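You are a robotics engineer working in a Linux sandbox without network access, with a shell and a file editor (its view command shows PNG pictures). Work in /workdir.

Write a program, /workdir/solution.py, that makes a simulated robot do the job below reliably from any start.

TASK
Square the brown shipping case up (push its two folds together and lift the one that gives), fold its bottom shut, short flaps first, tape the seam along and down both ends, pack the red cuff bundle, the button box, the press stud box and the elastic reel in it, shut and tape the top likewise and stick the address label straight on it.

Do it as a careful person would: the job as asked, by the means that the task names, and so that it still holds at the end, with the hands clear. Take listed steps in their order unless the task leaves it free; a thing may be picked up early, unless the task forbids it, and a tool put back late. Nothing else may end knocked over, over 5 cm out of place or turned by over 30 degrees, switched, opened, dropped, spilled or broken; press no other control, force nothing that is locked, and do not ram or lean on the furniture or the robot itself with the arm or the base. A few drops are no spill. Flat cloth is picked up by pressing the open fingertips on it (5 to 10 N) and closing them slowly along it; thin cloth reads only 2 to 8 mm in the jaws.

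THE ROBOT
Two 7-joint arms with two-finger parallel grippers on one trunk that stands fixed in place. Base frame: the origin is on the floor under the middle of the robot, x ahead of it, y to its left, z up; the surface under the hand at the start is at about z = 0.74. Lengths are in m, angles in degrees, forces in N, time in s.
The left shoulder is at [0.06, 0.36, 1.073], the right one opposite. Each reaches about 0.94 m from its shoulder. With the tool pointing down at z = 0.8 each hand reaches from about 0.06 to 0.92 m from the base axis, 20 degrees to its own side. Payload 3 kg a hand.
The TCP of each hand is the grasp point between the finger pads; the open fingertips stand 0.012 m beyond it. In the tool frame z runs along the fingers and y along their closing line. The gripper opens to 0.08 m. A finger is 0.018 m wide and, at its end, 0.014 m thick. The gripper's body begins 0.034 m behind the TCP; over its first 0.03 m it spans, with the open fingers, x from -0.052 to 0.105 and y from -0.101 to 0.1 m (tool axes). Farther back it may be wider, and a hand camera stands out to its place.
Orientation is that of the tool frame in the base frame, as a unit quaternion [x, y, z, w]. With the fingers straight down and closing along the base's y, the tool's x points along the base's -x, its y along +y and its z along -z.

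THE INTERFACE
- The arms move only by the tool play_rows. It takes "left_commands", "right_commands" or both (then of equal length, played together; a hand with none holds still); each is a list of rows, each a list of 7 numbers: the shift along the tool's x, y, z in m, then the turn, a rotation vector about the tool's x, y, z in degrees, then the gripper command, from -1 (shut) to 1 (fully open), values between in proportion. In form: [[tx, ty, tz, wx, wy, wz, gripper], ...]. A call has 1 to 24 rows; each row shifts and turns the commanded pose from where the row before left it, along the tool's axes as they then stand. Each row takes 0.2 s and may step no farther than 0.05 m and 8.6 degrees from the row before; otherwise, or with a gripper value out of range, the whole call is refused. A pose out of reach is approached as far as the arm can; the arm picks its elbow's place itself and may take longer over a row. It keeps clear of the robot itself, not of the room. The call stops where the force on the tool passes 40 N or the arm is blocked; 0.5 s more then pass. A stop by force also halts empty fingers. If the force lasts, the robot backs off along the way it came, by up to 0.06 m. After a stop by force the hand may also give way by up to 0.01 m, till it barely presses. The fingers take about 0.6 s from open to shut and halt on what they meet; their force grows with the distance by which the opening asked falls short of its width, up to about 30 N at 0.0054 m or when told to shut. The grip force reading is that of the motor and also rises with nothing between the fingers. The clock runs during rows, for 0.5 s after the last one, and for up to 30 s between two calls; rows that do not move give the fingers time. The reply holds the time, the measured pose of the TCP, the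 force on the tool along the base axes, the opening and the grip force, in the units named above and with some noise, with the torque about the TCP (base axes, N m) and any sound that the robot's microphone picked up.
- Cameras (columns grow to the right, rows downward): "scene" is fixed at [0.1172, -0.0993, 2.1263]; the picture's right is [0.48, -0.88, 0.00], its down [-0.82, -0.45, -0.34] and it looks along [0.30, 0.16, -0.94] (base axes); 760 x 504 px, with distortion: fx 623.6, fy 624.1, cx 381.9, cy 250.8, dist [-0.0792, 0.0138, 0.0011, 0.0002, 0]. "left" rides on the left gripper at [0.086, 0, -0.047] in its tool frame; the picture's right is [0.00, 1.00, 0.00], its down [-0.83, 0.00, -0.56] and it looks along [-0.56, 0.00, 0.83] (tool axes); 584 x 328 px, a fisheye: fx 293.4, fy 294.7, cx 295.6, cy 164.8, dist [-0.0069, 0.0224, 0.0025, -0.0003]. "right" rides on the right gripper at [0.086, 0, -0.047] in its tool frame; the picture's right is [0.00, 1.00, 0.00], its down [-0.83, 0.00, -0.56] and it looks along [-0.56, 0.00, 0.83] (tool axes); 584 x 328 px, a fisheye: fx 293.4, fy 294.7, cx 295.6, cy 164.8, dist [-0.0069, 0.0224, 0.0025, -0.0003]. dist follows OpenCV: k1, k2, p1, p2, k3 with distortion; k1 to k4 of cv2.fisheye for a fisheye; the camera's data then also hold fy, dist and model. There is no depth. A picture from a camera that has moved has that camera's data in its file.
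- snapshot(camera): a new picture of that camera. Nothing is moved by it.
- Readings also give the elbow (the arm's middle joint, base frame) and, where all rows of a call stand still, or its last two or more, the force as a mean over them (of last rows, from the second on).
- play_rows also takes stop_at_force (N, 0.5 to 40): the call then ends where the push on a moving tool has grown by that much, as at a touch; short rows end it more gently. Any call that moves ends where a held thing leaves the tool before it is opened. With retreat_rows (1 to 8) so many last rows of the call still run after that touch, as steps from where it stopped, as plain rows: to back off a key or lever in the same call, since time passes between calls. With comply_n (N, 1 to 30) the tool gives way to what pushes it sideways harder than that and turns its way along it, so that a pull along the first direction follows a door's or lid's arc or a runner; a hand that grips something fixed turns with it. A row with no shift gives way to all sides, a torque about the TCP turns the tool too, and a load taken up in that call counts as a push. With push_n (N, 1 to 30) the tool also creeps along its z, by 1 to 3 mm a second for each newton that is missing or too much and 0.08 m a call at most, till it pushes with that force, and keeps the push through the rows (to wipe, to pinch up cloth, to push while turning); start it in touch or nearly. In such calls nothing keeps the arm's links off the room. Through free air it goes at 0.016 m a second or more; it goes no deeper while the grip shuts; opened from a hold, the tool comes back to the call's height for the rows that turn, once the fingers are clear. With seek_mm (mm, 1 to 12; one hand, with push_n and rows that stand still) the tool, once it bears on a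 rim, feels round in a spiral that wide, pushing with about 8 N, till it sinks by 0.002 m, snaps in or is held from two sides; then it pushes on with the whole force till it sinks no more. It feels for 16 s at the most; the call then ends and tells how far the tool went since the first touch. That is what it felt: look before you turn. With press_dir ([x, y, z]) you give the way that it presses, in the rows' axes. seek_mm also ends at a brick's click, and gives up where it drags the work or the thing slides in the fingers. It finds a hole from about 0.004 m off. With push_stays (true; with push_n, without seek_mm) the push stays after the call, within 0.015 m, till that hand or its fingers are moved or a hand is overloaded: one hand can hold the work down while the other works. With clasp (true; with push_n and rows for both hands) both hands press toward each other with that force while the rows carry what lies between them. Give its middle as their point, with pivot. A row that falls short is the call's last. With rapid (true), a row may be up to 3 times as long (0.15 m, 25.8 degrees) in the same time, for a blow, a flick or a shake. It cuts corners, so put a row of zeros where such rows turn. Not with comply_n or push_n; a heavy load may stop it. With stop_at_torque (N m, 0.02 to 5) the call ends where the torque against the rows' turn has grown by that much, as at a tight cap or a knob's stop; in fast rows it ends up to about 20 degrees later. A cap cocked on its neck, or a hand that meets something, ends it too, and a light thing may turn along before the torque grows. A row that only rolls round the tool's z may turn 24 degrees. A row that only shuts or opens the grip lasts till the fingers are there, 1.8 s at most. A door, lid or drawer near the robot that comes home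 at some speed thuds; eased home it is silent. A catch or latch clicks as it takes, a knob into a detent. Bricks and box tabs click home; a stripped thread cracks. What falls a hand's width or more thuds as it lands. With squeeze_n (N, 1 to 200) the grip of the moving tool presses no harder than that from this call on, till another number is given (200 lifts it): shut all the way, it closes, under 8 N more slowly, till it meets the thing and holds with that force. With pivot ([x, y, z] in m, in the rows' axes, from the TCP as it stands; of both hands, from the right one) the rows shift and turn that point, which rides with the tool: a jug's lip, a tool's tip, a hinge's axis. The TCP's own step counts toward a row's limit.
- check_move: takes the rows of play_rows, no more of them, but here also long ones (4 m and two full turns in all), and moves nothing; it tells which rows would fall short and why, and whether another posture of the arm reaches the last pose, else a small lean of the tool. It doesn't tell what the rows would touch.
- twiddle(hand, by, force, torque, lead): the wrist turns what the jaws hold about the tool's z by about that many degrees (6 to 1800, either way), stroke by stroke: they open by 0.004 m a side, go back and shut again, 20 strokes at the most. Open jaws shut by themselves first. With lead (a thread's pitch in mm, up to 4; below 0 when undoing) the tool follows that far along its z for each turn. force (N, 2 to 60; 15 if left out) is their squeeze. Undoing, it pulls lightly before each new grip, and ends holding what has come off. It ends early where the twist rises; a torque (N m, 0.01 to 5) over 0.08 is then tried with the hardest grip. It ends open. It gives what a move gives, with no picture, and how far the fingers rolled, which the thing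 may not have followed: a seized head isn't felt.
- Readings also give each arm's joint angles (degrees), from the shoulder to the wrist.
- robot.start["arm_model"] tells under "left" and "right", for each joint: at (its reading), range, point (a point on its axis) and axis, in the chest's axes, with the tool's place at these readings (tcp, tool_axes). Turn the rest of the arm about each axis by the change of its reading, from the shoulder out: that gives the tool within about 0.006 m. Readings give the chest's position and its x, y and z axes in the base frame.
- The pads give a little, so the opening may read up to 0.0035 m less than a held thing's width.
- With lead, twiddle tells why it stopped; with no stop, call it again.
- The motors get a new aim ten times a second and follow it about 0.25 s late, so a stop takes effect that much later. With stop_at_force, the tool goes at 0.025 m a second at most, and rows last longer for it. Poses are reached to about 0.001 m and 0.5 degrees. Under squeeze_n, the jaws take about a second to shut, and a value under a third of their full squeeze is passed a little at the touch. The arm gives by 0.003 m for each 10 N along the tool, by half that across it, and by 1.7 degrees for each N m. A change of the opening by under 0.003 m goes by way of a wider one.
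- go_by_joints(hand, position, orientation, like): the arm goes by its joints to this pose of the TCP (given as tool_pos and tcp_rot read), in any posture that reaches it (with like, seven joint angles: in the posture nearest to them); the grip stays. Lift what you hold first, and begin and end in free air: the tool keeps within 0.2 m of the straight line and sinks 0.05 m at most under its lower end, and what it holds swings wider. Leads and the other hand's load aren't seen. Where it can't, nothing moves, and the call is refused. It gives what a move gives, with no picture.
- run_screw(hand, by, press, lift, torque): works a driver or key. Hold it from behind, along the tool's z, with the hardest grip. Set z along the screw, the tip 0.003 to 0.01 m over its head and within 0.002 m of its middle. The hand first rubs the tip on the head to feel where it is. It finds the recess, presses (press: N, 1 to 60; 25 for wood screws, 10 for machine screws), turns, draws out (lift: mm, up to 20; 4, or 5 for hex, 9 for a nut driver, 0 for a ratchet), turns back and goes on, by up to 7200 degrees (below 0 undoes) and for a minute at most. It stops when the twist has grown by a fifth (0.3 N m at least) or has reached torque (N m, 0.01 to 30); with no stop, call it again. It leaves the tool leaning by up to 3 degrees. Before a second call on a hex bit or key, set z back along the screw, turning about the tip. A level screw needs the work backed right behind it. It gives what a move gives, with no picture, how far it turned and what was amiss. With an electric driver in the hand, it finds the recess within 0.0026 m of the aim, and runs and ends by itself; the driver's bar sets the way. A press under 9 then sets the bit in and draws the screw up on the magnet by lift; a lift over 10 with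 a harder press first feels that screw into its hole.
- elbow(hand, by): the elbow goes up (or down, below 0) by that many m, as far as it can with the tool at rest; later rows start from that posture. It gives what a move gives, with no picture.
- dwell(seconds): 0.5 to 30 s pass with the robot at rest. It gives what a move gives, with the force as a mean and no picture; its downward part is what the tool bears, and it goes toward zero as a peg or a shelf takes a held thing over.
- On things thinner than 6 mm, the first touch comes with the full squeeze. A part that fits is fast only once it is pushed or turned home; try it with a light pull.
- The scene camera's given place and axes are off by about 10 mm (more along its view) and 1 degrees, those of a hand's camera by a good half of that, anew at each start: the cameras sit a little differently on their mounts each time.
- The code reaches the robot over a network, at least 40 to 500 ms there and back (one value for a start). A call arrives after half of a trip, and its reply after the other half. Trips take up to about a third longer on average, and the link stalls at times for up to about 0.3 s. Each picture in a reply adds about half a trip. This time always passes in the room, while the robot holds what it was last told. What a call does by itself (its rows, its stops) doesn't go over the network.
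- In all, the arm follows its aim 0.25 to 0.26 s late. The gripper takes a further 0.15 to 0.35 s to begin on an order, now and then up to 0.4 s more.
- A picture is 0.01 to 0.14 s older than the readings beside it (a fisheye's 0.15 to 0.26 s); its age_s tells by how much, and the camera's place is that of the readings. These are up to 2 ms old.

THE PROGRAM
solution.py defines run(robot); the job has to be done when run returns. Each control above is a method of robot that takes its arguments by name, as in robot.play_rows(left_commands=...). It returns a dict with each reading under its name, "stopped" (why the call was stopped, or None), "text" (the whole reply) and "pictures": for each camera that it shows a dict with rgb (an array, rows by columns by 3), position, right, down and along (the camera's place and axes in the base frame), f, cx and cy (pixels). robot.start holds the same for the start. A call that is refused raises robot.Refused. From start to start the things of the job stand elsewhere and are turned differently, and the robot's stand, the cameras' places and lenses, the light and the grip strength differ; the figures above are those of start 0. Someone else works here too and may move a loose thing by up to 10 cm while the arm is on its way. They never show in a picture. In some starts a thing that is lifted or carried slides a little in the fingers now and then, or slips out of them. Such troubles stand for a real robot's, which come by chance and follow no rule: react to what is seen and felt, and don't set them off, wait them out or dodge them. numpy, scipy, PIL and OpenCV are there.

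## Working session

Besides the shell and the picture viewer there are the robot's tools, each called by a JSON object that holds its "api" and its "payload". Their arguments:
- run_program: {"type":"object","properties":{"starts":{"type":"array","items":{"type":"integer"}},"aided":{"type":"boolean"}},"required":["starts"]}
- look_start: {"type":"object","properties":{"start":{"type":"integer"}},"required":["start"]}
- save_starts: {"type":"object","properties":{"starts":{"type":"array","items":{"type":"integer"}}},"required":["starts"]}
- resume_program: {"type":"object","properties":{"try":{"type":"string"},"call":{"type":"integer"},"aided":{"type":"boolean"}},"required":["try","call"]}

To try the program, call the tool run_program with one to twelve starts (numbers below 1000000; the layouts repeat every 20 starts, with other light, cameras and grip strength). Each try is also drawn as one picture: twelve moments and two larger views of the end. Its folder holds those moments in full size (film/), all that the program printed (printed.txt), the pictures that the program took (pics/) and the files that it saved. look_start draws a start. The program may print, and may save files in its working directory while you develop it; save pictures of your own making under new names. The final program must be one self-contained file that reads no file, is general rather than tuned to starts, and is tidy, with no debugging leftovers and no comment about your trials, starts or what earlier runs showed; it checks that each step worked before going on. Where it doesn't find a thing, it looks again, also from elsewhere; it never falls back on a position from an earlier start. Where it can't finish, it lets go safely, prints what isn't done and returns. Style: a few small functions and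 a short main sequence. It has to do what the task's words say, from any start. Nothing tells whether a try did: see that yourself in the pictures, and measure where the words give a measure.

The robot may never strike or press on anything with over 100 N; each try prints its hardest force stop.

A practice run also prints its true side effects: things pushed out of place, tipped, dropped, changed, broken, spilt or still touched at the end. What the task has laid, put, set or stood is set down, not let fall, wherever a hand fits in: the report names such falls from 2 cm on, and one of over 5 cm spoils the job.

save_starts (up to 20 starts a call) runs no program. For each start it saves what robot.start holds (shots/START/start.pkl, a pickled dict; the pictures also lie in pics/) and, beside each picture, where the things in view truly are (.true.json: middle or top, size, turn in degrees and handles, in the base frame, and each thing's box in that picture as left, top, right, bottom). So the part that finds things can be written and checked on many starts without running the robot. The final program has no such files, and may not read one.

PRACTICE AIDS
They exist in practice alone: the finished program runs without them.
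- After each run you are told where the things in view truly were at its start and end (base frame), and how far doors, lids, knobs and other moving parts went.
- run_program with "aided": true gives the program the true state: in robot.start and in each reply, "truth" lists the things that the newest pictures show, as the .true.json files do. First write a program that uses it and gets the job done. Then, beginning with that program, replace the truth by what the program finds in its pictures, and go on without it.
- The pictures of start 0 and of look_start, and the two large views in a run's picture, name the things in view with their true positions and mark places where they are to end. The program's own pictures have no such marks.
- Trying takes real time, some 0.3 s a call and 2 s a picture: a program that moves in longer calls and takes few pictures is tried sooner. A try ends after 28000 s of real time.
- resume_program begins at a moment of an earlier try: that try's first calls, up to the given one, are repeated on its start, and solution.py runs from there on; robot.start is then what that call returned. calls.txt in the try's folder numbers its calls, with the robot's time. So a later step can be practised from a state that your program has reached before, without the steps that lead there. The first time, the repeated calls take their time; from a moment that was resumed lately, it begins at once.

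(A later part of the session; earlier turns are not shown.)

```bash
cd /workdir; wc -l src/*.py; cat mk
```

```text
   88 src/a_geo.py
  227 src/b_see.py
  173 src/c_arms.py
  164 src/d_ways.py
   41 src/e_plan.py
  153 src/f_bench.py
  354 src/g_job.py
   83 src/z_dev.py
 1283 total
#!/usr/bin/env python3
"""./mk [final] | ./mk [last=N] [from=RUN:step] [add=file]"""
import sys,glob,pickle,base64,ast
o=dict(a.split('=',1) if '=' in a else (a,1) for a in sys.argv[1:])
s=''.join(open(f).read() for f in sorted(glob.glob('/workdir/src/*.py')) if 'final' not in o or 'z_dev' not in f)
if 'last' in o: s+=f"LAST = {o['last']}\n"
if 'from' in o:
    r,k=o['from'].split(':'); f=open(f'/workdir/runs/{r}/states.pkl','rb')
    while True:
        S=pickle.load(f)
        if S['k']==int(k): break
    s+=f"RESUME = {base64.b64encode(pickle.dumps(S))!r}\n"; print('resume',r,'call',S['n'])
if 'add' in o: s+=open(o['add']).read()
ast.parse(s); open('/workdir/solution.py','w').write(s); print(len(s.split('\n')),'lines')
```

```bash
cd /workdir; cat src/a_geo.py src/c_arms.py
```

```text
"""Squares up, tapes, packs and labels the shipping case with two arms."""
import itertools

import cv2
import numpy as np
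from scipy.optimize import least_squares
from scipy.spatial import ConvexHull
from scipy.spatial.transform import Rotation

HANDS = ('left', 'right')
X, Y, UP = np.eye(3)
TABLE = .74


class Trouble(Exception):
    """A step did not work."""


def check(good, what):
    if not good:
        raise Trouble(what)


# ---------------------------------------------------------------- geometry (a pose is a 4 x 4 matrix)

def vec(*v):
    return np.array(v, float)


def sind(a):
    return np.sin(np.radians(a))


def cosd(a):
    return np.cos(np.radians(a))


def shift(*v):
    T = np.eye(4)
    T[:3, 3] = np.ravel(v)
    return T


def turn(axis, degrees):
    T = np.eye(4)
    T[:3, :3] = Rotation.from_rotvec(axis * np.radians(degrees)).as_matrix()
    return T


def spot(x, y, yaw):
    """The frame of a thing that stands on the table."""
    return shift(x, y, TABLE) @ turn(UP, yaw)


def yaw_of(T):
    return np.degrees(np.arctan2(T[1, 0], T[0, 0]))


def planar(T):
    return vec(T[0, 3], T[1, 3], yaw_of(T))


def put(T, points):
    return np.asarray(points) @ T[:3, :3].T + T[:3, 3]


def inv(T):
    return np.linalg.inv(T)


def apart(a, b):
    """Distance and angle between two poses."""
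    return np.linalg.norm(a[:3, 3] - b[:3, 3]), np.degrees(Rotation.from_matrix(a[:3, :3].T @ b[:3, :3]).magnitude())


def blend(a, b, n):
    """n even steps from pose a to pose b."""
    axis = Rotation.from_matrix(a[:3, :3].T @ b[:3, :3]).as_rotvec(degrees=True)
    return [shift((b[:3, 3] - a[:3, 3]) * k / n) @ a @ turn(axis, k / n) for k in range(1, n + 1)]


def count(a, b, step, swivel):
    distance, angle = apart(a, b)
    return max(1, int(np.ceil(max(distance / step, angle / swivel) - 1e-6)))


def lifted(T, height):
    return shift(0, 0, height) @ T


# ---------------------------------------------------------------- the arms

SHOULDER = {'left': vec(.06, .36, 1.073), 'right': vec(.06, -.36, 1.073)}
LIMITS = np.radians([[-164, 164], [-99, 99], [-164, 164], [6, 174], [-164, 164], [-33, 179], [-209, 119]])
UPPER, FORE = vec(.0825, 0, .316), vec(-.0825, 0, .384)
HIGH = TABLE + .37


def leaning(lean):
    """Fingers down and closing along y, the camera toward +x, the wrist leaning that way."""
    return turn(Y, lean) @ turn(X, 180)


def postures(hand, T):
    """All joint postures that give a pose, sampled over the last joint."""
    def about(axis, q):
        return Rotation.from_euler(axis, q[:, None])
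    sign, q7 = (1 if hand == 'right' else -1), np.linspace(*LIMITS[6], 90)
    link = Rotation.from_matrix(T[:3, :3]) * about('z', -sign * q7)
    wrist = T[:3, 3] + link.apply(vec(.088, 0, -.207)) - SHOULDER[hand]
    bend = ((wrist ** 2).sum(1) - UPPER @ UPPER - FORE @ FORE) / (2 * np.linalg.norm(UPPER) * np.linalg.norm(FORE))
    q4 = np.arccos(np.clip(bend, -1, 1)) + np.arctan2(.0825, .316) + np.arctan2(.0825, .384)
    m, k = -about('y', -q4).apply(UPPER) - FORE, link.inv().apply(-wrist)
    side, found = m[:, 0] ** 2 - k[:, 1] ** 2, []
    for x in (np.sqrt(abs(side)), -np.sqrt(abs(side))):
        q6 = (np.arctan2(x, m[:, 2]) - np.arctan2(k[:, 0], k[:, 2]) + 1.8) % (2 * np.pi) - 1.8
        q5 = (np.arctan2(m[:, 1], m[:, 0]) - np.arctan2(k[:, 1], x) + np.pi) % (2 * np.pi) - np.pi
        M = (link * (about('y', q4) * about('z', q5) * about('y', q6)).inv()).as_matrix()
        f = np.where(M[:, 0, 2] < 0, -1, 1)
        q1, q3 = np.arctan2(f * M[:, 1, 2], f * M[:, 0, 2]), np.arctan2(f * M[:, 2, 1], -f * M[:, 2, 0])
        q2 = f * np.arccos(np.clip(M[:, 2, 2], -1, 1))
        found.append(np.c_[sign * q1, q2, sign * q3, q4, sign * q5, q6, q7][(side > 0) & (abs(bend) < 1)])
    return np.vstack(found)


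def ease(hand, way):
    """How far (degrees) the arm can stay from its joint limits along a way, and the posture to begin it in."""
    way = way[:1] + [T for a, b in zip(way, way[1:]) for T in blend(a, b, count(a, b, .06, 15))]
    value, later = None, None
    for T in way[::-1]:
        Q = postures(hand, T)
        if not len(Q):
            return -99, None
        worth = np.minimum(np.degrees(np.minimum(Q - LIMITS[:, 0], LIMITS[:, 1] - Q).min(1)), 30) - 6 * abs(Q[:, 2])
        if later is not None:
            jump = abs(Q[:, None] - later[None])[..., [1, 3, 4, 5, 6]].max(2)
            worth = np.minimum(worth, np.where(jump < .6, value - .2 * jump, -99).max(1))
        value, later = worth, Q
    return value.max(), np.degrees(later[value.argmax()])


class Arms:
    """Moves the hands through poses in the base frame, and keeps what they feel and hear."""

    def __init__(self, robot):
        self.robot, self.now, self.heard = robot, robot.start, []
        self.aim = {hand: self.pose(hand) for hand in HANDS}
        self.grip = {hand: 1. for hand in HANDS}
        self.mounts = self.tables = None

    def pose(self, hand):
        T = shift(self.now[hand + '_tool_pos'])
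        T[:3, :3] = Rotation.from_quat(self.now[hand + '_tcp_rot']).as_matrix()
        return T

    def force(self, hand):
        return np.array(self.now[hand + '_force'])

    def gap(self, hand):
        return self.now[hand + '_finger_gap']

    def note(self, reply):
        self.now = reply
        self.heard += [word for line in reply['text'].split('\n') if line.startswith('heard:') for word in line[7:].split(', ')]
        return reply['stopped']

    def trust(self, *hands):
        """Counts further moves from where the hands truly are."""
        for hand in hands:
            self.aim[hand] = shift(self.pose(hand)[:3, 3] - self.aim[hand][:3, 3]) @ self.aim[hand]

    def move(self, ways, step=.045, swivel=8, still=0, **options):
        """Plays one list of poses for each hand; true if it ended early at the touch asked for."""
        rows = {hand: [] for hand in ways}
        for poses in zip(*ways.values()):
            n = max(count(self.aim[hand], T, step, swivel) for hand, T in zip(ways, poses))
            for hand, T in zip(ways, poses):
                for after in blend(self.aim[hand], T, n):
                    change = inv(self.aim[hand]) @ after
                    twist = Rotation.from_matrix(change[:3, :3]).as_rotvec(degrees=True)
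                    rows[hand].append([*change[:3, 3].tolist(), *twist.tolist(), self.grip[hand]])
                    self.aim[hand] = after
        rows = {hand + '_commands': r + [[0.] * 6 + [self.grip[hand]]] * still for hand, r in rows.items()}
        for first in range(0, max(map(len, rows.values())), 24):
            stopped = self.note(self.robot.play_rows(**{key: r[first:first + 24] for key, r in rows.items()}, **options))
            if stopped and 'stop_at_force' in options and 'now the measured' not in stopped:
                self.trust(*ways)
                return True
            if stopped or 'reach' in self.now['text']:
                self.aim = {hand: self.pose(hand) for hand in HANDS}
                raise Trouble(stopped or 'a pose was out of reach')
        return False

    def go(self, hand, *poses, **options):
        return self.move({hand: poses}, **options)

    def open(self, hand, width):
        self.grip[hand] = float(np.clip(width / .04 - 1, -1, 1))

    def jaws(self, hand, width, **options):
        self.open(hand, width)
        self.go(hand, self.aim[hand], still=6, **options)
        return self.gap(hand)

    def wait(self, seconds):
        self.note(self.robot.dwell(seconds=seconds))

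    def by(self, hand, change, **options):
        return self.go(hand, shift(change) @ self.aim[hand], **options)

    def press(self, hand, direction, force, most, done=lambda: False):
        """Feels its way on in small steps till the hand presses with the force; gives how far it went and how hard."""
        self.wait(.6)
        free, went, felt = self.force(hand), 0, 0
        while felt < .8 * force and went < most and not done():
            step = np.clip((force - felt) * .0004, .001, .003)
            self.by(hand, direction * step, still=3)
            went, felt = went + step, (free - self.force(hand)) @ direction
        return went, felt

    def rise(self, *hands):
        low = [hand for hand in hands if self.aim[hand][2, 3] < HIGH - .01]
        if low:
            self.move({hand: [raised(self.aim[hand])] for hand in low})

    def swing(self, ways):
        """Brings each hand high over the start of its way, in the posture that suits the whole way."""
        self.rise(*ways)
        for hand, way in ways.items():
            goal = raised(way[0])
            like = ease(hand, [goal, *way])[1]
            check(like is not None, 'a pose is out of reach')
            stopped = self.note(self.robot.go_by_joints(
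                hand=hand, position=goal[:3, 3].tolist(), like=like.tolist(),
                orientation=Rotation.from_matrix(goal[:3, :3]).as_quat().tolist()))
            self.aim[hand] = self.pose(hand) if stopped else goal
            check(not stopped, stopped)

    def park(self, *hands):
        self.swing({hand: [parked(hand)] for hand in hands})

    def look(self, *hands):
        self.move({hand: [self.aim[hand]] for hand in hands}, still=1)
        views = [View(self.robot.snapshot(camera=hand)['pictures'][hand], hand, self.gap(hand)) for hand in hands]
        return [v.correct(self.mounts[v.hand], self.tables[v.hand]) for v in views] if self.mounts else views


def raised(T):
    return lifted(T, max(0, HIGH - T[2, 3]))


def overview(hand, number):
    """One of six poses from which the hand's camera sees much of the table."""
    x, y, azimuth, tilt = ((.38, .22, 180, 20), (.55, .4, 90, 25), (.74, .22, 10, 15),
                           (.62, .3, 45, 5), (.48, .5, 120, 10), (.46, .2, 165, 30))[number]
    side = 1 if hand == 'left' else -1
    return spot(x, y * side, azimuth * side) @ shift(0, 0, .52) @ leaning(tilt - 34) @ shift(-.086, 0, .047)


def parked(hand):
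    return spot(.5, .42 if hand == 'left' else -.42, 180) @ shift(0, 0, .4) @ leaning(0)
```

```bash
cd /workdir; cat src/b_see.py src/d_ways.py src/e_plan.py
```

```text
# ---------------------------------------------------------------- seeing

CAMERA = shift(.086, 0, -.047) @ turn(Y, -34) @ turn(UP, 90)


class View:
    """A picture of a hand camera; its colours are log ratios to those of the table."""

    def __init__(self, picture, hand, gap):
        self.hand, self.gap, self.rgb = hand, gap, picture['rgb']
        self.pose = np.eye(4)
        self.pose[:3] = np.c_[picture['right'], picture['down'], picture['along'], picture['position']]
        self.focal, self.centre = vec(picture['f'], picture['fy']), vec(picture['cx'], picture['cy'])
        self.lens = [*picture['dist'][::-1], 1]
        logs = np.log(cv2.GaussianBlur(self.rgb.astype(np.float32), (0, 0), .7) + 3)
        self.colour = logs @ np.float32([[1, 0, 0], [-1, -1, 1], [0, 1, 0]])

    def correct(self, mount, table):
        self.pose, self.colour = self.pose @ mount, self.colour - table
        return self

    def pixels(self, rays):
        r = np.hypot(rays[..., :1], rays[..., 1:2]) + 1e-9
        t = np.minimum(np.arctan2(r, rays[..., 2:]), 1.4)
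        return rays[..., :2] * t * np.polyval(self.lens, t * t) / r * self.focal + self.centre

    def sample(self, image, points, outside=0):
        """The image's values where a grid of points in the room is seen."""
        pixels = np.float32(self.pixels(put(inv(self.pose), points)))
        return cv2.remap(image, pixels, None, cv2.INTER_LINEAR, borderValue=(outside,) * 3)

    def weight(self, tint):
        """How much each pixel has the tint, from -1 to 1; 0 where the hand's own fingers are."""
        fingers = [np.vstack([brick((-.011, .011), (-.002, .018), (.014,)), brick((-.011, .011), (-.002, .036), (-.034,))])
                   * (1, side, 1) + (0, side * self.gap / 2, 0) for side in (1, -1)]
        hidden = draw([self.pixels(put(inv(CAMERA), finger)) for finger in fingers], self.rgb.shape[:2])
        return np.float32(np.clip(tint(*np.moveaxis(self.colour, -1, 0)), -1, 1) * (hidden == 0))


def plane(height, cell, xs=(.15, 1.15), ys=(-.8, .8)):
    x, y = np.mgrid[xs[0]:xs[1]:cell, ys[0]:ys[1]:cell]
    return np.dstack([x, y, np.full_like(x, TABLE + height)])


def table_colour(views):
    found = np.vstack([v.sample(v.colour, plane(0, .01, (.55, .72), (-.6, .6)), 99).reshape(-1, 3) for v in views])
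    found = found[found[:, 2] < 6]
    colour = np.median(found, 0)
    for _ in range(10):
        colour = found[np.hypot(*(found - colour)[:, :2].T) < .035].mean(0)
    return colour


def landmarks(view, table):
    """Rays to the picture's features, whether they lie on bare table, and their descriptors."""
    grid = plane(0, .0012)
    grey = cv2.createCLAHE(3, (4, 4)).apply(cv2.cvtColor(view.rgb, cv2.COLOR_RGB2GRAY))
    seen = view.sample(cv2.erode(np.full_like(grey, 255), np.ones((9, 9)), borderValue=0), grid)
    keys, descriptors = cv2.SIFT_create(2000, contrastThreshold=.015).detectAndCompute(view.sample(grey, grid), seen)
    points = grid[0, 0] + .0012 * np.array([[k.pt[1] - .25, k.pt[0] - .25, 0] for k in keys])
    strange = cv2.dilate(np.hypot(*(cv2.blur(view.colour, (3, 3)) - table).T[:2]).T, np.ones((9, 9)))
    rays = put(inv(view.pose), points)
    return np.c_[rays / np.linalg.norm(rays, axis=1)[:, None], view.sample(strange, points[None])[0] < .07], descriptors


def calibrate(views, tables):
    """Each camera's true place on its mount: rays to one feature must meet, on bare table at its height."""
    marks = [landmarks(v, tables[v.hand]) for v in views]
    pairs = np.array([[i, j, *marks[i][0][m.queryIdx], *marks[j][0][m.trainIdx]]
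                      for i in range(len(views)) for j in range(i)
                      for m, n in cv2.BFMatcher().knnMatch(marks[i][1], marks[j][1], k=2) if m.distance < .8 * n.distance])

    def mounts(x):
        return {hand: shift(m[:3]) @ turn(m[3:], 1) for hand, m in zip(HANDS, x.reshape(2, 6))}

    def meet(x, pairs):
        mount = mounts(x)
        A, B = np.array([v.pose @ mount[v.hand] for v in views])[pairs[:, :2].T.astype(int)]
        a, b = np.einsum('nij,nj->ni', A[:, :3, :3], pairs[:, 2:5]), np.einsum('nij,nj->ni', B[:, :3, :3], pairs[:, 6:9])
        n, base = np.cross(a, b), B[:, :3, 3] - A[:, :3, 3]
        sine = np.linalg.norm(n, axis=1) + 1e-9
        return (base * n).sum(1) / sine, A[:, 2, 3] + a[:, 2] * (np.cross(base, b) * n).sum(1) / sine ** 2 - TABLE, sine

    x, spread = np.zeros(12), np.tile([.006] * 3 + [.6] * 3, 2)
    for gate in (.02, .006, .003):
        miss, height, sine = meet(x, pairs)
        good = (abs(miss) < gate) & (sine > .15) & (abs(height - .1) < .15)
        kept, bare = pairs[good], (pairs[:, 5] * pairs[:, 9] * (abs(height) < 2 * gate))[good]

        def errors(x):
            miss, height, sine = meet(x, kept)
            return np.r_[miss / gate * 4, height * sine * bare / gate * 3, x / spread]
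        x = least_squares(errors, x, x_scale=spread, loss='soft_l1').x
    return mounts(x)


def brick(xs, ys, zs):
    return np.array([[x, y, z] for x in xs for y in ys for z in zs], float)


def drum(x, y, radius, zs):
    return np.array([[x + radius * cosd(a), y + radius * sind(a), z] for a in range(0, 360, 15) for z in zs])


def card(r, b, _):
    t = 6.5 * r - 5.1 * b
    return np.where((t < -1.1) | (.62 * r + .78 * b > .2), -.1, 2.2 * t - 1.1)


def red(r, b, _):
    return np.minimum(5 * (r - .45), 6 * (b + .15))


def neutral(r, b, _):
    return 10 * (b - .13)


def white(r, b, light):
    return np.minimum(4 * (light + .1), 14 * (b - .14))


class Thing:
    """What a thing looks like: convex solids of one tint; it is sought at a height and at some yaws."""

    def __init__(self, name, tint, solids, height, yaws):
        self.name, self.tint, self.solids, self.height, self.yaws = name, tint, solids, height, yaws


ALL_ROUND = range(-90, 90, 5)
FLAT = Thing('shipping case', card, [brick((-.107, .259), (-.125, .125), (0, .009))], .008, range(-150, -20, 3))
GUN = Thing('tape gun', red, [drum(.036, .0095, .035, (.0535,)), brick((-.151, -.026), (-.026, -.0095), (.012, .046))], .05, range(-90, 90, 4))
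LABEL = Thing('address label', white, [brick((-.057, .057), (-.038, .038), (.075,))], .075, range(-80, 80, 4))
TRAY = Thing('tray', neutral, [brick((-.1, .1), (-.135, .135), (0, .016))], .012, ALL_ROUND)
LEAFLET = Thing('leaflet', white, [brick((0, .05), (-.21, .21), (0,))], 0, range(-40, 40, 2))
CUFFS = Thing('red cuff bundle', red, [brick((-.056, .056), (-.025, .025), (.004, .04))], .035, ALL_ROUND)
BUTTONS = Thing('button box', lambda r, b, _: 5 * (b - r - .75), [brick((-.0375, .0375), (-.024, .024), (.004, .04))], .035, ALL_ROUND)
STUDS = Thing('press stud box', lambda r, b, _: 6 * (-r - b - .02), [brick((-.033, .033), (-.022, .022), (.004, .044))], .04, ALL_ROUND)
REEL = Thing('elastic reel', white, [drum(0, 0, .0178, (.048,))], .048, [0])


def draw(outlines, shape):
    image = np.zeros(shape, np.uint8)
    for outline in outlines:
        cv2.fillConvexPoly(image, cv2.convexHull(np.int32(np.round(outline * 16))), 255, cv2.LINE_AA, 4)
    return image


def search(views, thing, allowed):
    """The best match for the thing's outline in a map of the table, and how clear that match is (up to 2)."""
    cell, grid = .004, plane(thing.height, .004)
    maps = np.array([v.sample(v.weight(thing.tint), grid, np.nan) for v in views])
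    chart = np.float32(np.nansum(maps, 0) / np.maximum(np.isfinite(maps).sum(0), 1))
    if thing is not REEL:
        chart = cv2.morphologyEx(chart, cv2.MORPH_CLOSE, cv2.getStructuringElement(cv2.MORPH_ELLIPSE, (13, 13)))
    half, mask = int(max(np.hypot(*s.T[:2]).max() for s in thing.solids) / cell) + 6, allowed(grid)
    best = (-9, None)
    for yaw in thing.yaws:
        inside = np.float32(draw([put(turn(UP, yaw), s)[:, 1::-1] / cell + half for s in thing.solids], (2 * half + 1,) * 2))
        ring = cv2.dilate(inside, cv2.getStructuringElement(cv2.MORPH_ELLIPSE, (7, 7))) - inside
        match = np.where(mask, cv2.filter2D(chart, -1, inside / inside.sum() - ring / ring.sum()), -9)
        if match.max() > best[0]:
            best = (match.max(), vec(*grid.reshape(-1, 3)[match.argmax(), :2], yaw))
    return best


def fit(views, tint, solids, x, steps, slack=.03):
    """Adjusts x until the silhouette of solids(x) covers the tint best; also gives the mean tint in it."""
    corners, windows = np.vstack(solids(x)), []
    middle = (corners.max(0) + corners.min(0)) / 2
    for view in views:
        eye = view.pose[:3, 3]
        axes = Rotation.align_vectors([middle - eye], [UP])[0].as_matrix()
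        seen = (corners - eye) @ axes
        span = min(2., ((abs(seen[:, :2]).max(1) + slack) / np.maximum(seen[:, 2], .02)).max())
        across, down = np.meshgrid(*[np.linspace(-span, span, 401)] * 2)
        weight = view.sample(view.weight(tint), eye + np.dstack([across, down, np.ones_like(down)]) @ axes.T)
        windows.append((eye, axes, 200 / span, weight))

    def cover(x):
        total, area, parts = 0, 0, solids(x)
        for eye, axes, scale, weight in windows:
            seen = [(s - eye) @ axes for s in parts]
            image = draw([s[:, :2] / np.maximum(s[:, 2:], .02) * scale + 200 for s in seen], weight.shape)
            total += cv2.sumElems(cv2.multiply(weight, image, dtype=cv2.CV_32F))[0]
            area += cv2.sumElems(cv2.multiply(abs(weight), image, dtype=cv2.CV_32F))[0]
        return total, total / max(area, 5000)

    best, steps = cover(x), np.diag(steps)
    for _ in range(6):
        for _ in range(10):
            before = best
            for step in (*steps, *-steps):
                trial = cover(x + step)
                if trial > best:
                    best, x = trial, x + step
            if best is before:
                break
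        steps = steps / 2
    return x, best[1]


def refit(views, thing, frame):
    """The thing's frame near a guess, and the mean tint in its silhouette there."""
    x, tint = fit(views, thing.tint, lambda x: [put(spot(*x), s) for s in thing.solids], planar(frame), (.004, .004, 4))
    return spot(*x), tint


def locate(views, thing, allowed):
    """The thing's frame on the table, or None where these views don't show it."""
    clear, x = search(views, thing, allowed)
    if thing is LEAFLET:
        return spot(*x) if clear > .35 else None
    return refit(views, thing, spot(*x))[0] if clear > .55 else None


def near(T, radius):
    return lambda grid: np.hypot(*(grid - T[:3, 3]).T[:2]).T < radius


def front_edge(views):
    """How far ahead the table begins."""
    grid = plane(0, .004, ys=(-.5, .5))
    bare = np.array([v.sample(v.weight(lambda r, b, light: np.minimum(.1 - np.hypot(r, b), light + .5)), grid, np.nan) for v in views])
    share = (bare > 0).sum((0, 2)) / np.maximum(np.isfinite(bare).sum((0, 2)), 1)
    return grid[np.argmax(np.convolve(np.minimum(share, .3), [1] * 8 + [-1] * 8, 'same')[:130]), 0, 0]


# ---------------------------------------------------------------- the case, and the hands' ways round it
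# The case's frame lies on the table under its middle, with x along the seam. A side's frame is turned so
# that x points out of that wall. A flap's angle is 0 when it stands up and 90 when it is shut.

SHORT, LONG = 0, 90
HALF = {SHORT: .1135, LONG: .0785}
FLAP, SKIN = .0755, .00175
INVERTED, UPRIGHT = .1783, .1046


def flap(top, pair, angle):
    return shift(HALF[pair] - SKIN, 0, top - SKIN * (1 if pair == LONG else 3)) @ turn(Y, -angle)


def case_solids(frame, top, skew, short, long):
    sheared = frame @ vec([1, cosd(skew), 0, 0], [0, sind(skew), 0, 0], [0, 0, 1, 0], [0, 0, 0, 1])
    walls = brick((-HALF[SHORT], HALF[SHORT]), (-HALF[LONG], HALF[LONG]), (0, top - .003))
    flaps = [put(turn(UP, pair + side) @ flap(top, pair, angle), brick((-SKIN, SKIN), (-width, width), (0, FLAP)))
             for pair, angle, width in ((SHORT, short, .072), (LONG, long, .108)) for side in (0, 180)]
    return [put(sheared, solid) for solid in [walls, *flaps]]


def sides(frame, pair):
    """The two opposite sides, by the hand that takes each."""
    one, other = frame @ turn(UP, pair), frame @ turn(UP, pair + 180)
    return dict(zip(HANDS, (one, other) if one[:3, 0] @ vec(-.13, 1, 0) > 0 else (other, one)))


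def paired(frame, pair, poses):
    return {hand: [side @ T for T in poses] for hand, side in sides(frame, pair).items()}


def touching(face, lean):
    """The hand whose fingertips rest on the origin of a face with the normal x."""
    T, normal = leaning(lean), face[:3, 0]
    return shift(face[:3, 3] - .012 * T[:3, 2] + .009 * abs(normal @ T[:3, 0]) * normal) @ T


def on_top(x, height, lean):
    return touching(shift(x, 0, height) @ turn(Y, -90), lean)


def spreading(top, pair, angle, off=0):
    face = flap(top, pair, angle) @ shift(-SKIN - off, 0, .058) @ turn(UP, 180)
    return touching(face, np.interp(angle, [-140, -90], [25, 18]))


def folding(top, pair, angle):
    """Upright fingers bring a flap up by its edge, then lean and press it down nearer to its crease."""
    if angle <= 0:
        edge = put(flap(top, pair, angle), (SKIN, 0, FLAP))
        return shift(edge) @ leaning(np.interp(angle, [-80, -35], [22, 0])) @ shift(.009, 0, np.interp(angle, [-80, 0], [0, .004]))
    last, radius, lean = (140, .032, 25) if pair == SHORT else (90, .043, 33)
    face = flap(top, pair, angle) @ shift(SKIN, 0, np.interp(angle, [0, last], [.0595, radius]))
    return touching(face, np.interp(angle, [0, 60], [0, lean]))


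def viewing(top):
    return shift(.2, 0, top + .3) @ leaning(3) @ shift(-.086, 0, .047)


def at_folds(flat, angle, squeeze, up=0):
    """The hands at the two folds of the flat case, the right one raised so that the walls open by the angle."""
    right = shift(.1215 + .15 * cosd(angle) - squeeze, 0, .0118 + .15 * sind(angle) + up)
    return {'left': [flat @ shift(squeeze - .1215, 0, .0145 + up) @ turn(UP, 180) @ leaning(0)], 'right': [flat @ right @ leaning(0)]}


def lying(flat, skew):
    """The frame of the partly opened case while it lies on its wall."""
    return flat @ shift(.075 * cosd(skew), .126, .0035 + .075 * sind(skew)) @ turn(X, 90)


def pinching(top, skew, along, bend=0):
    """The hand that holds the standing long flap on the case's +y side."""
    crease = shift(.075 * cosd(skew) + along, .075 * sind(skew) + SKIN, top - SKIN)
    return crease @ turn(X, -bend) @ shift(0, 0, .055) @ leaning(0)


def rolling(flat, skew, goal):
    """The pinching hand's way while the lying case is stood on end, bottom up, at the goal."""
    start, way = lying(flat, skew), []
    for share, frame in zip(np.linspace(0, 1, 10), [start, *blend(start, goal, 9)]):
        lowest = np.vstack(case_solids(frame, INVERTED, skew, 0, 0))[:, 2].min()
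        way.append(lifted(frame, (share > 0) * (TABLE + .006 - lowest)) @ pinching(INVERTED, skew, -.04, 45 - 45 * share))
    return way


def squaring(held, angle, off=0):
    """The left fingertip on the end wall, with the back wall held; held is the frame of the squared case."""
    corner = held @ shift(-.11, .075, .16)
    tip = put(corner @ turn(UP, angle), (-.125, .0215 + off, 0))
    return shift(tip - held[:3, 3]) @ held @ turn(UP, 185 + .8 * max(0, angle - 90)) @ leaning(60)


def skewed(held, skew):
    return held @ shift(-.075 * cosd(skew), .075 - .075 * sind(skew), 0)


def clasping(height, off, lean=20):
    return touching(shift(HALF[LONG] + off, 0, height), lean)


def flipping(frame, way, angles, height, off):
    """Both hands on the long walls while the case rolls end over end between them."""
    return {hand: [side @ shift(0, 0, height) @ turn(X, angle * sign) @ clasping(0, off, 60 + 55 * angle / 180) for angle in angles]
            for (hand, side), sign in zip(sides(frame, LONG).items(), (way, -way))}


def joined(*ways):
    return {hand: [T for part in ways for T in part[hand]] for hand in ways[0]}


# Each item's width and height, and its place in the case along and across the seam.
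ITEMS = {CUFFS: (.05, .036, .062, .012), BUTTONS: (.048, .036, -.062, .018), STUDS: (.044, .04, 0, .036), REEL: (.053, .044, 0, -.036)}


def picking(item):
    return shift(0, 0, ITEMS[item][1] + .001) @ leaning(-25)


def stowing(item):
    """The hand's body fits into the case only in its middle, so it leans to reach the ends."""
    width, height, along, across = ITEMS[item]
    roll = 25 * np.sign(along)
    z = .0073 + (height - .003) * cosd(roll) + width / 2 * abs(sind(roll))
    return shift(along, across, z) @ turn(Y, -roll) @ turn(UP, 90 * np.sign(across)) @ leaning(-25)


# The gun's frame lies in its roller; the tape runs along the case's +x.
ROLLER, TAIL = .012, .05
GUN_ROLLER = shift(.1415, -.0505, .029)
GUN_GRIP = shift(-.19, .0327, -.0137) @ turn(UP, 180) @ leaning(7)
FIRST_LEAN, TOP_LEAN, LAST_LEAN, CUT_LEAN = 24, 15, 80, 36


def gun_on(top, slope, lean, along=0, off=0):
    """The roller on the case's face of that slope (0: first end, 90: top, 180: last end), or round an edge."""
    edge = shift(HALF[SHORT] * np.sign(slope - 90), 0, top) @ turn(Y, slope)
    return shift(put(edge, (-ROLLER - off, 0, along))) @ turn(Y, lean + 90) @ turn(X, -90)


def taping(top):
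    """The outline of the gun's way: in from above, up one end, along the seam, down the other end and out."""
    return [gun_on(top, 0, FIRST_LEAN, .1, .03), gun_on(top, 0, FIRST_LEAN, -TAIL, .02), gun_on(top, 90, TOP_LEAN, -.11),
            gun_on(top, 90, TOP_LEAN, .11), gun_on(top, 180, LAST_LEAN), gun_on(top, 180, LAST_LEAN, TAIL),
            gun_on(top, 180, CUT_LEAN, TAIL, .02), gun_on(top, 180, FIRST_LEAN, -.1, .02)]


def holding(top):
    """The left hand's two holds for taping: across the seam ahead of the gun, then on the rim beside it."""
    return on_top(.065, top, 25), turn(UP, -90) @ on_top(.06, top, 40)


# The label's frame has x along it, away from the end that is held.
def nipping(x, z, pitch, roll):
    return shift(x, 0, z) @ turn(UP, 180) @ leaning(90 - pitch) @ turn(UP, roll)


def laying(roll):
    """The label's far end touches first; at last only the third of it that is held still slopes."""
    return [nipping(.057 - .114 * cosd(46), .114 * sind(46) + up, 35, roll) for up in (.08, .005)] + [
        nipping(-.019 - .038 * cosd(48), .038 * sind(48), 48, roll)]


# ---------------------------------------------------------------- choosing where to work

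HAND_BALLS = vec([0, -.04, 0, .016], [0, .04, 0, .016], [-.035, 0, -.06, .024], [.093, 0, -.063, .027], [0, 0, -.13, .05],
                 [0, 0, -.21, .075], *[[0, y, -.062, .031] for y in (-.072, -.036, 0, .036, .072)])
BULK = {TRAY: brick((-.1, .1), (-.135, .135), (-.1, .018)),
        LABEL: brick((-.057, .087), (-.06, .06), (-.1, .077)),
        GUN: brick((-.153, .155), (-.06, .065), (-.1, .054)),
        LEAFLET: np.vstack([brick((0, .25), (-.21, .21), (0,)), brick((.15, .16), (-.21, .21), (.265,))]),
        **{item: item.solids[0] for item in (CUFFS, BUTTONS, STUDS)}, REEL: drum(0, 0, .0265, (0, .048))}
TRUNK = brick((-.2, .14), (-.3, .3), (0, 1.3))
ENOUGH, NOTHING = 16, np.zeros((1, 3))


def balls(ways):
    poses = np.array([T for way in ways.values() for T in way])
    centres = np.einsum('nij,kj->nki', poses[:, :3, :3], HAND_BALLS[:, :3]) + poses[:, None, :3, 3]
    return centres.reshape(-1, 3), np.tile(HAND_BALLS[:, 3], len(poses))


def room(obstacles, centres, radii=0):
    return min((((centres @ planes[:, :3].T + planes[:, 3]).max(1) - radii).min() for planes in obstacles), default=1)


def best(options, obstacles):
    """Of options (choice, cost, list of ways, points of the load), the one that leaves the arms most freedom."""
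    bounds = []
    for _, cost, moves, load in options:
        free = min(room(obstacles, load), *[room(obstacles, *balls(ways)) for ways in moves])
        bounds.append(min(ENOUGH, 600 * free) - cost)
    winner, score = None, -50
    for k in np.argsort(bounds)[::-1][:250]:
        choice, cost, moves, _ = options[k]
        worth = bounds[k]
        for hand, way in [pair for ways in moves for pair in ways.items()]:
            if worth > score:
                worth = min(worth, ease(hand, way)[0] - cost)
        if worth > score:
            winner, score = choice, worth
    return winner, score
```

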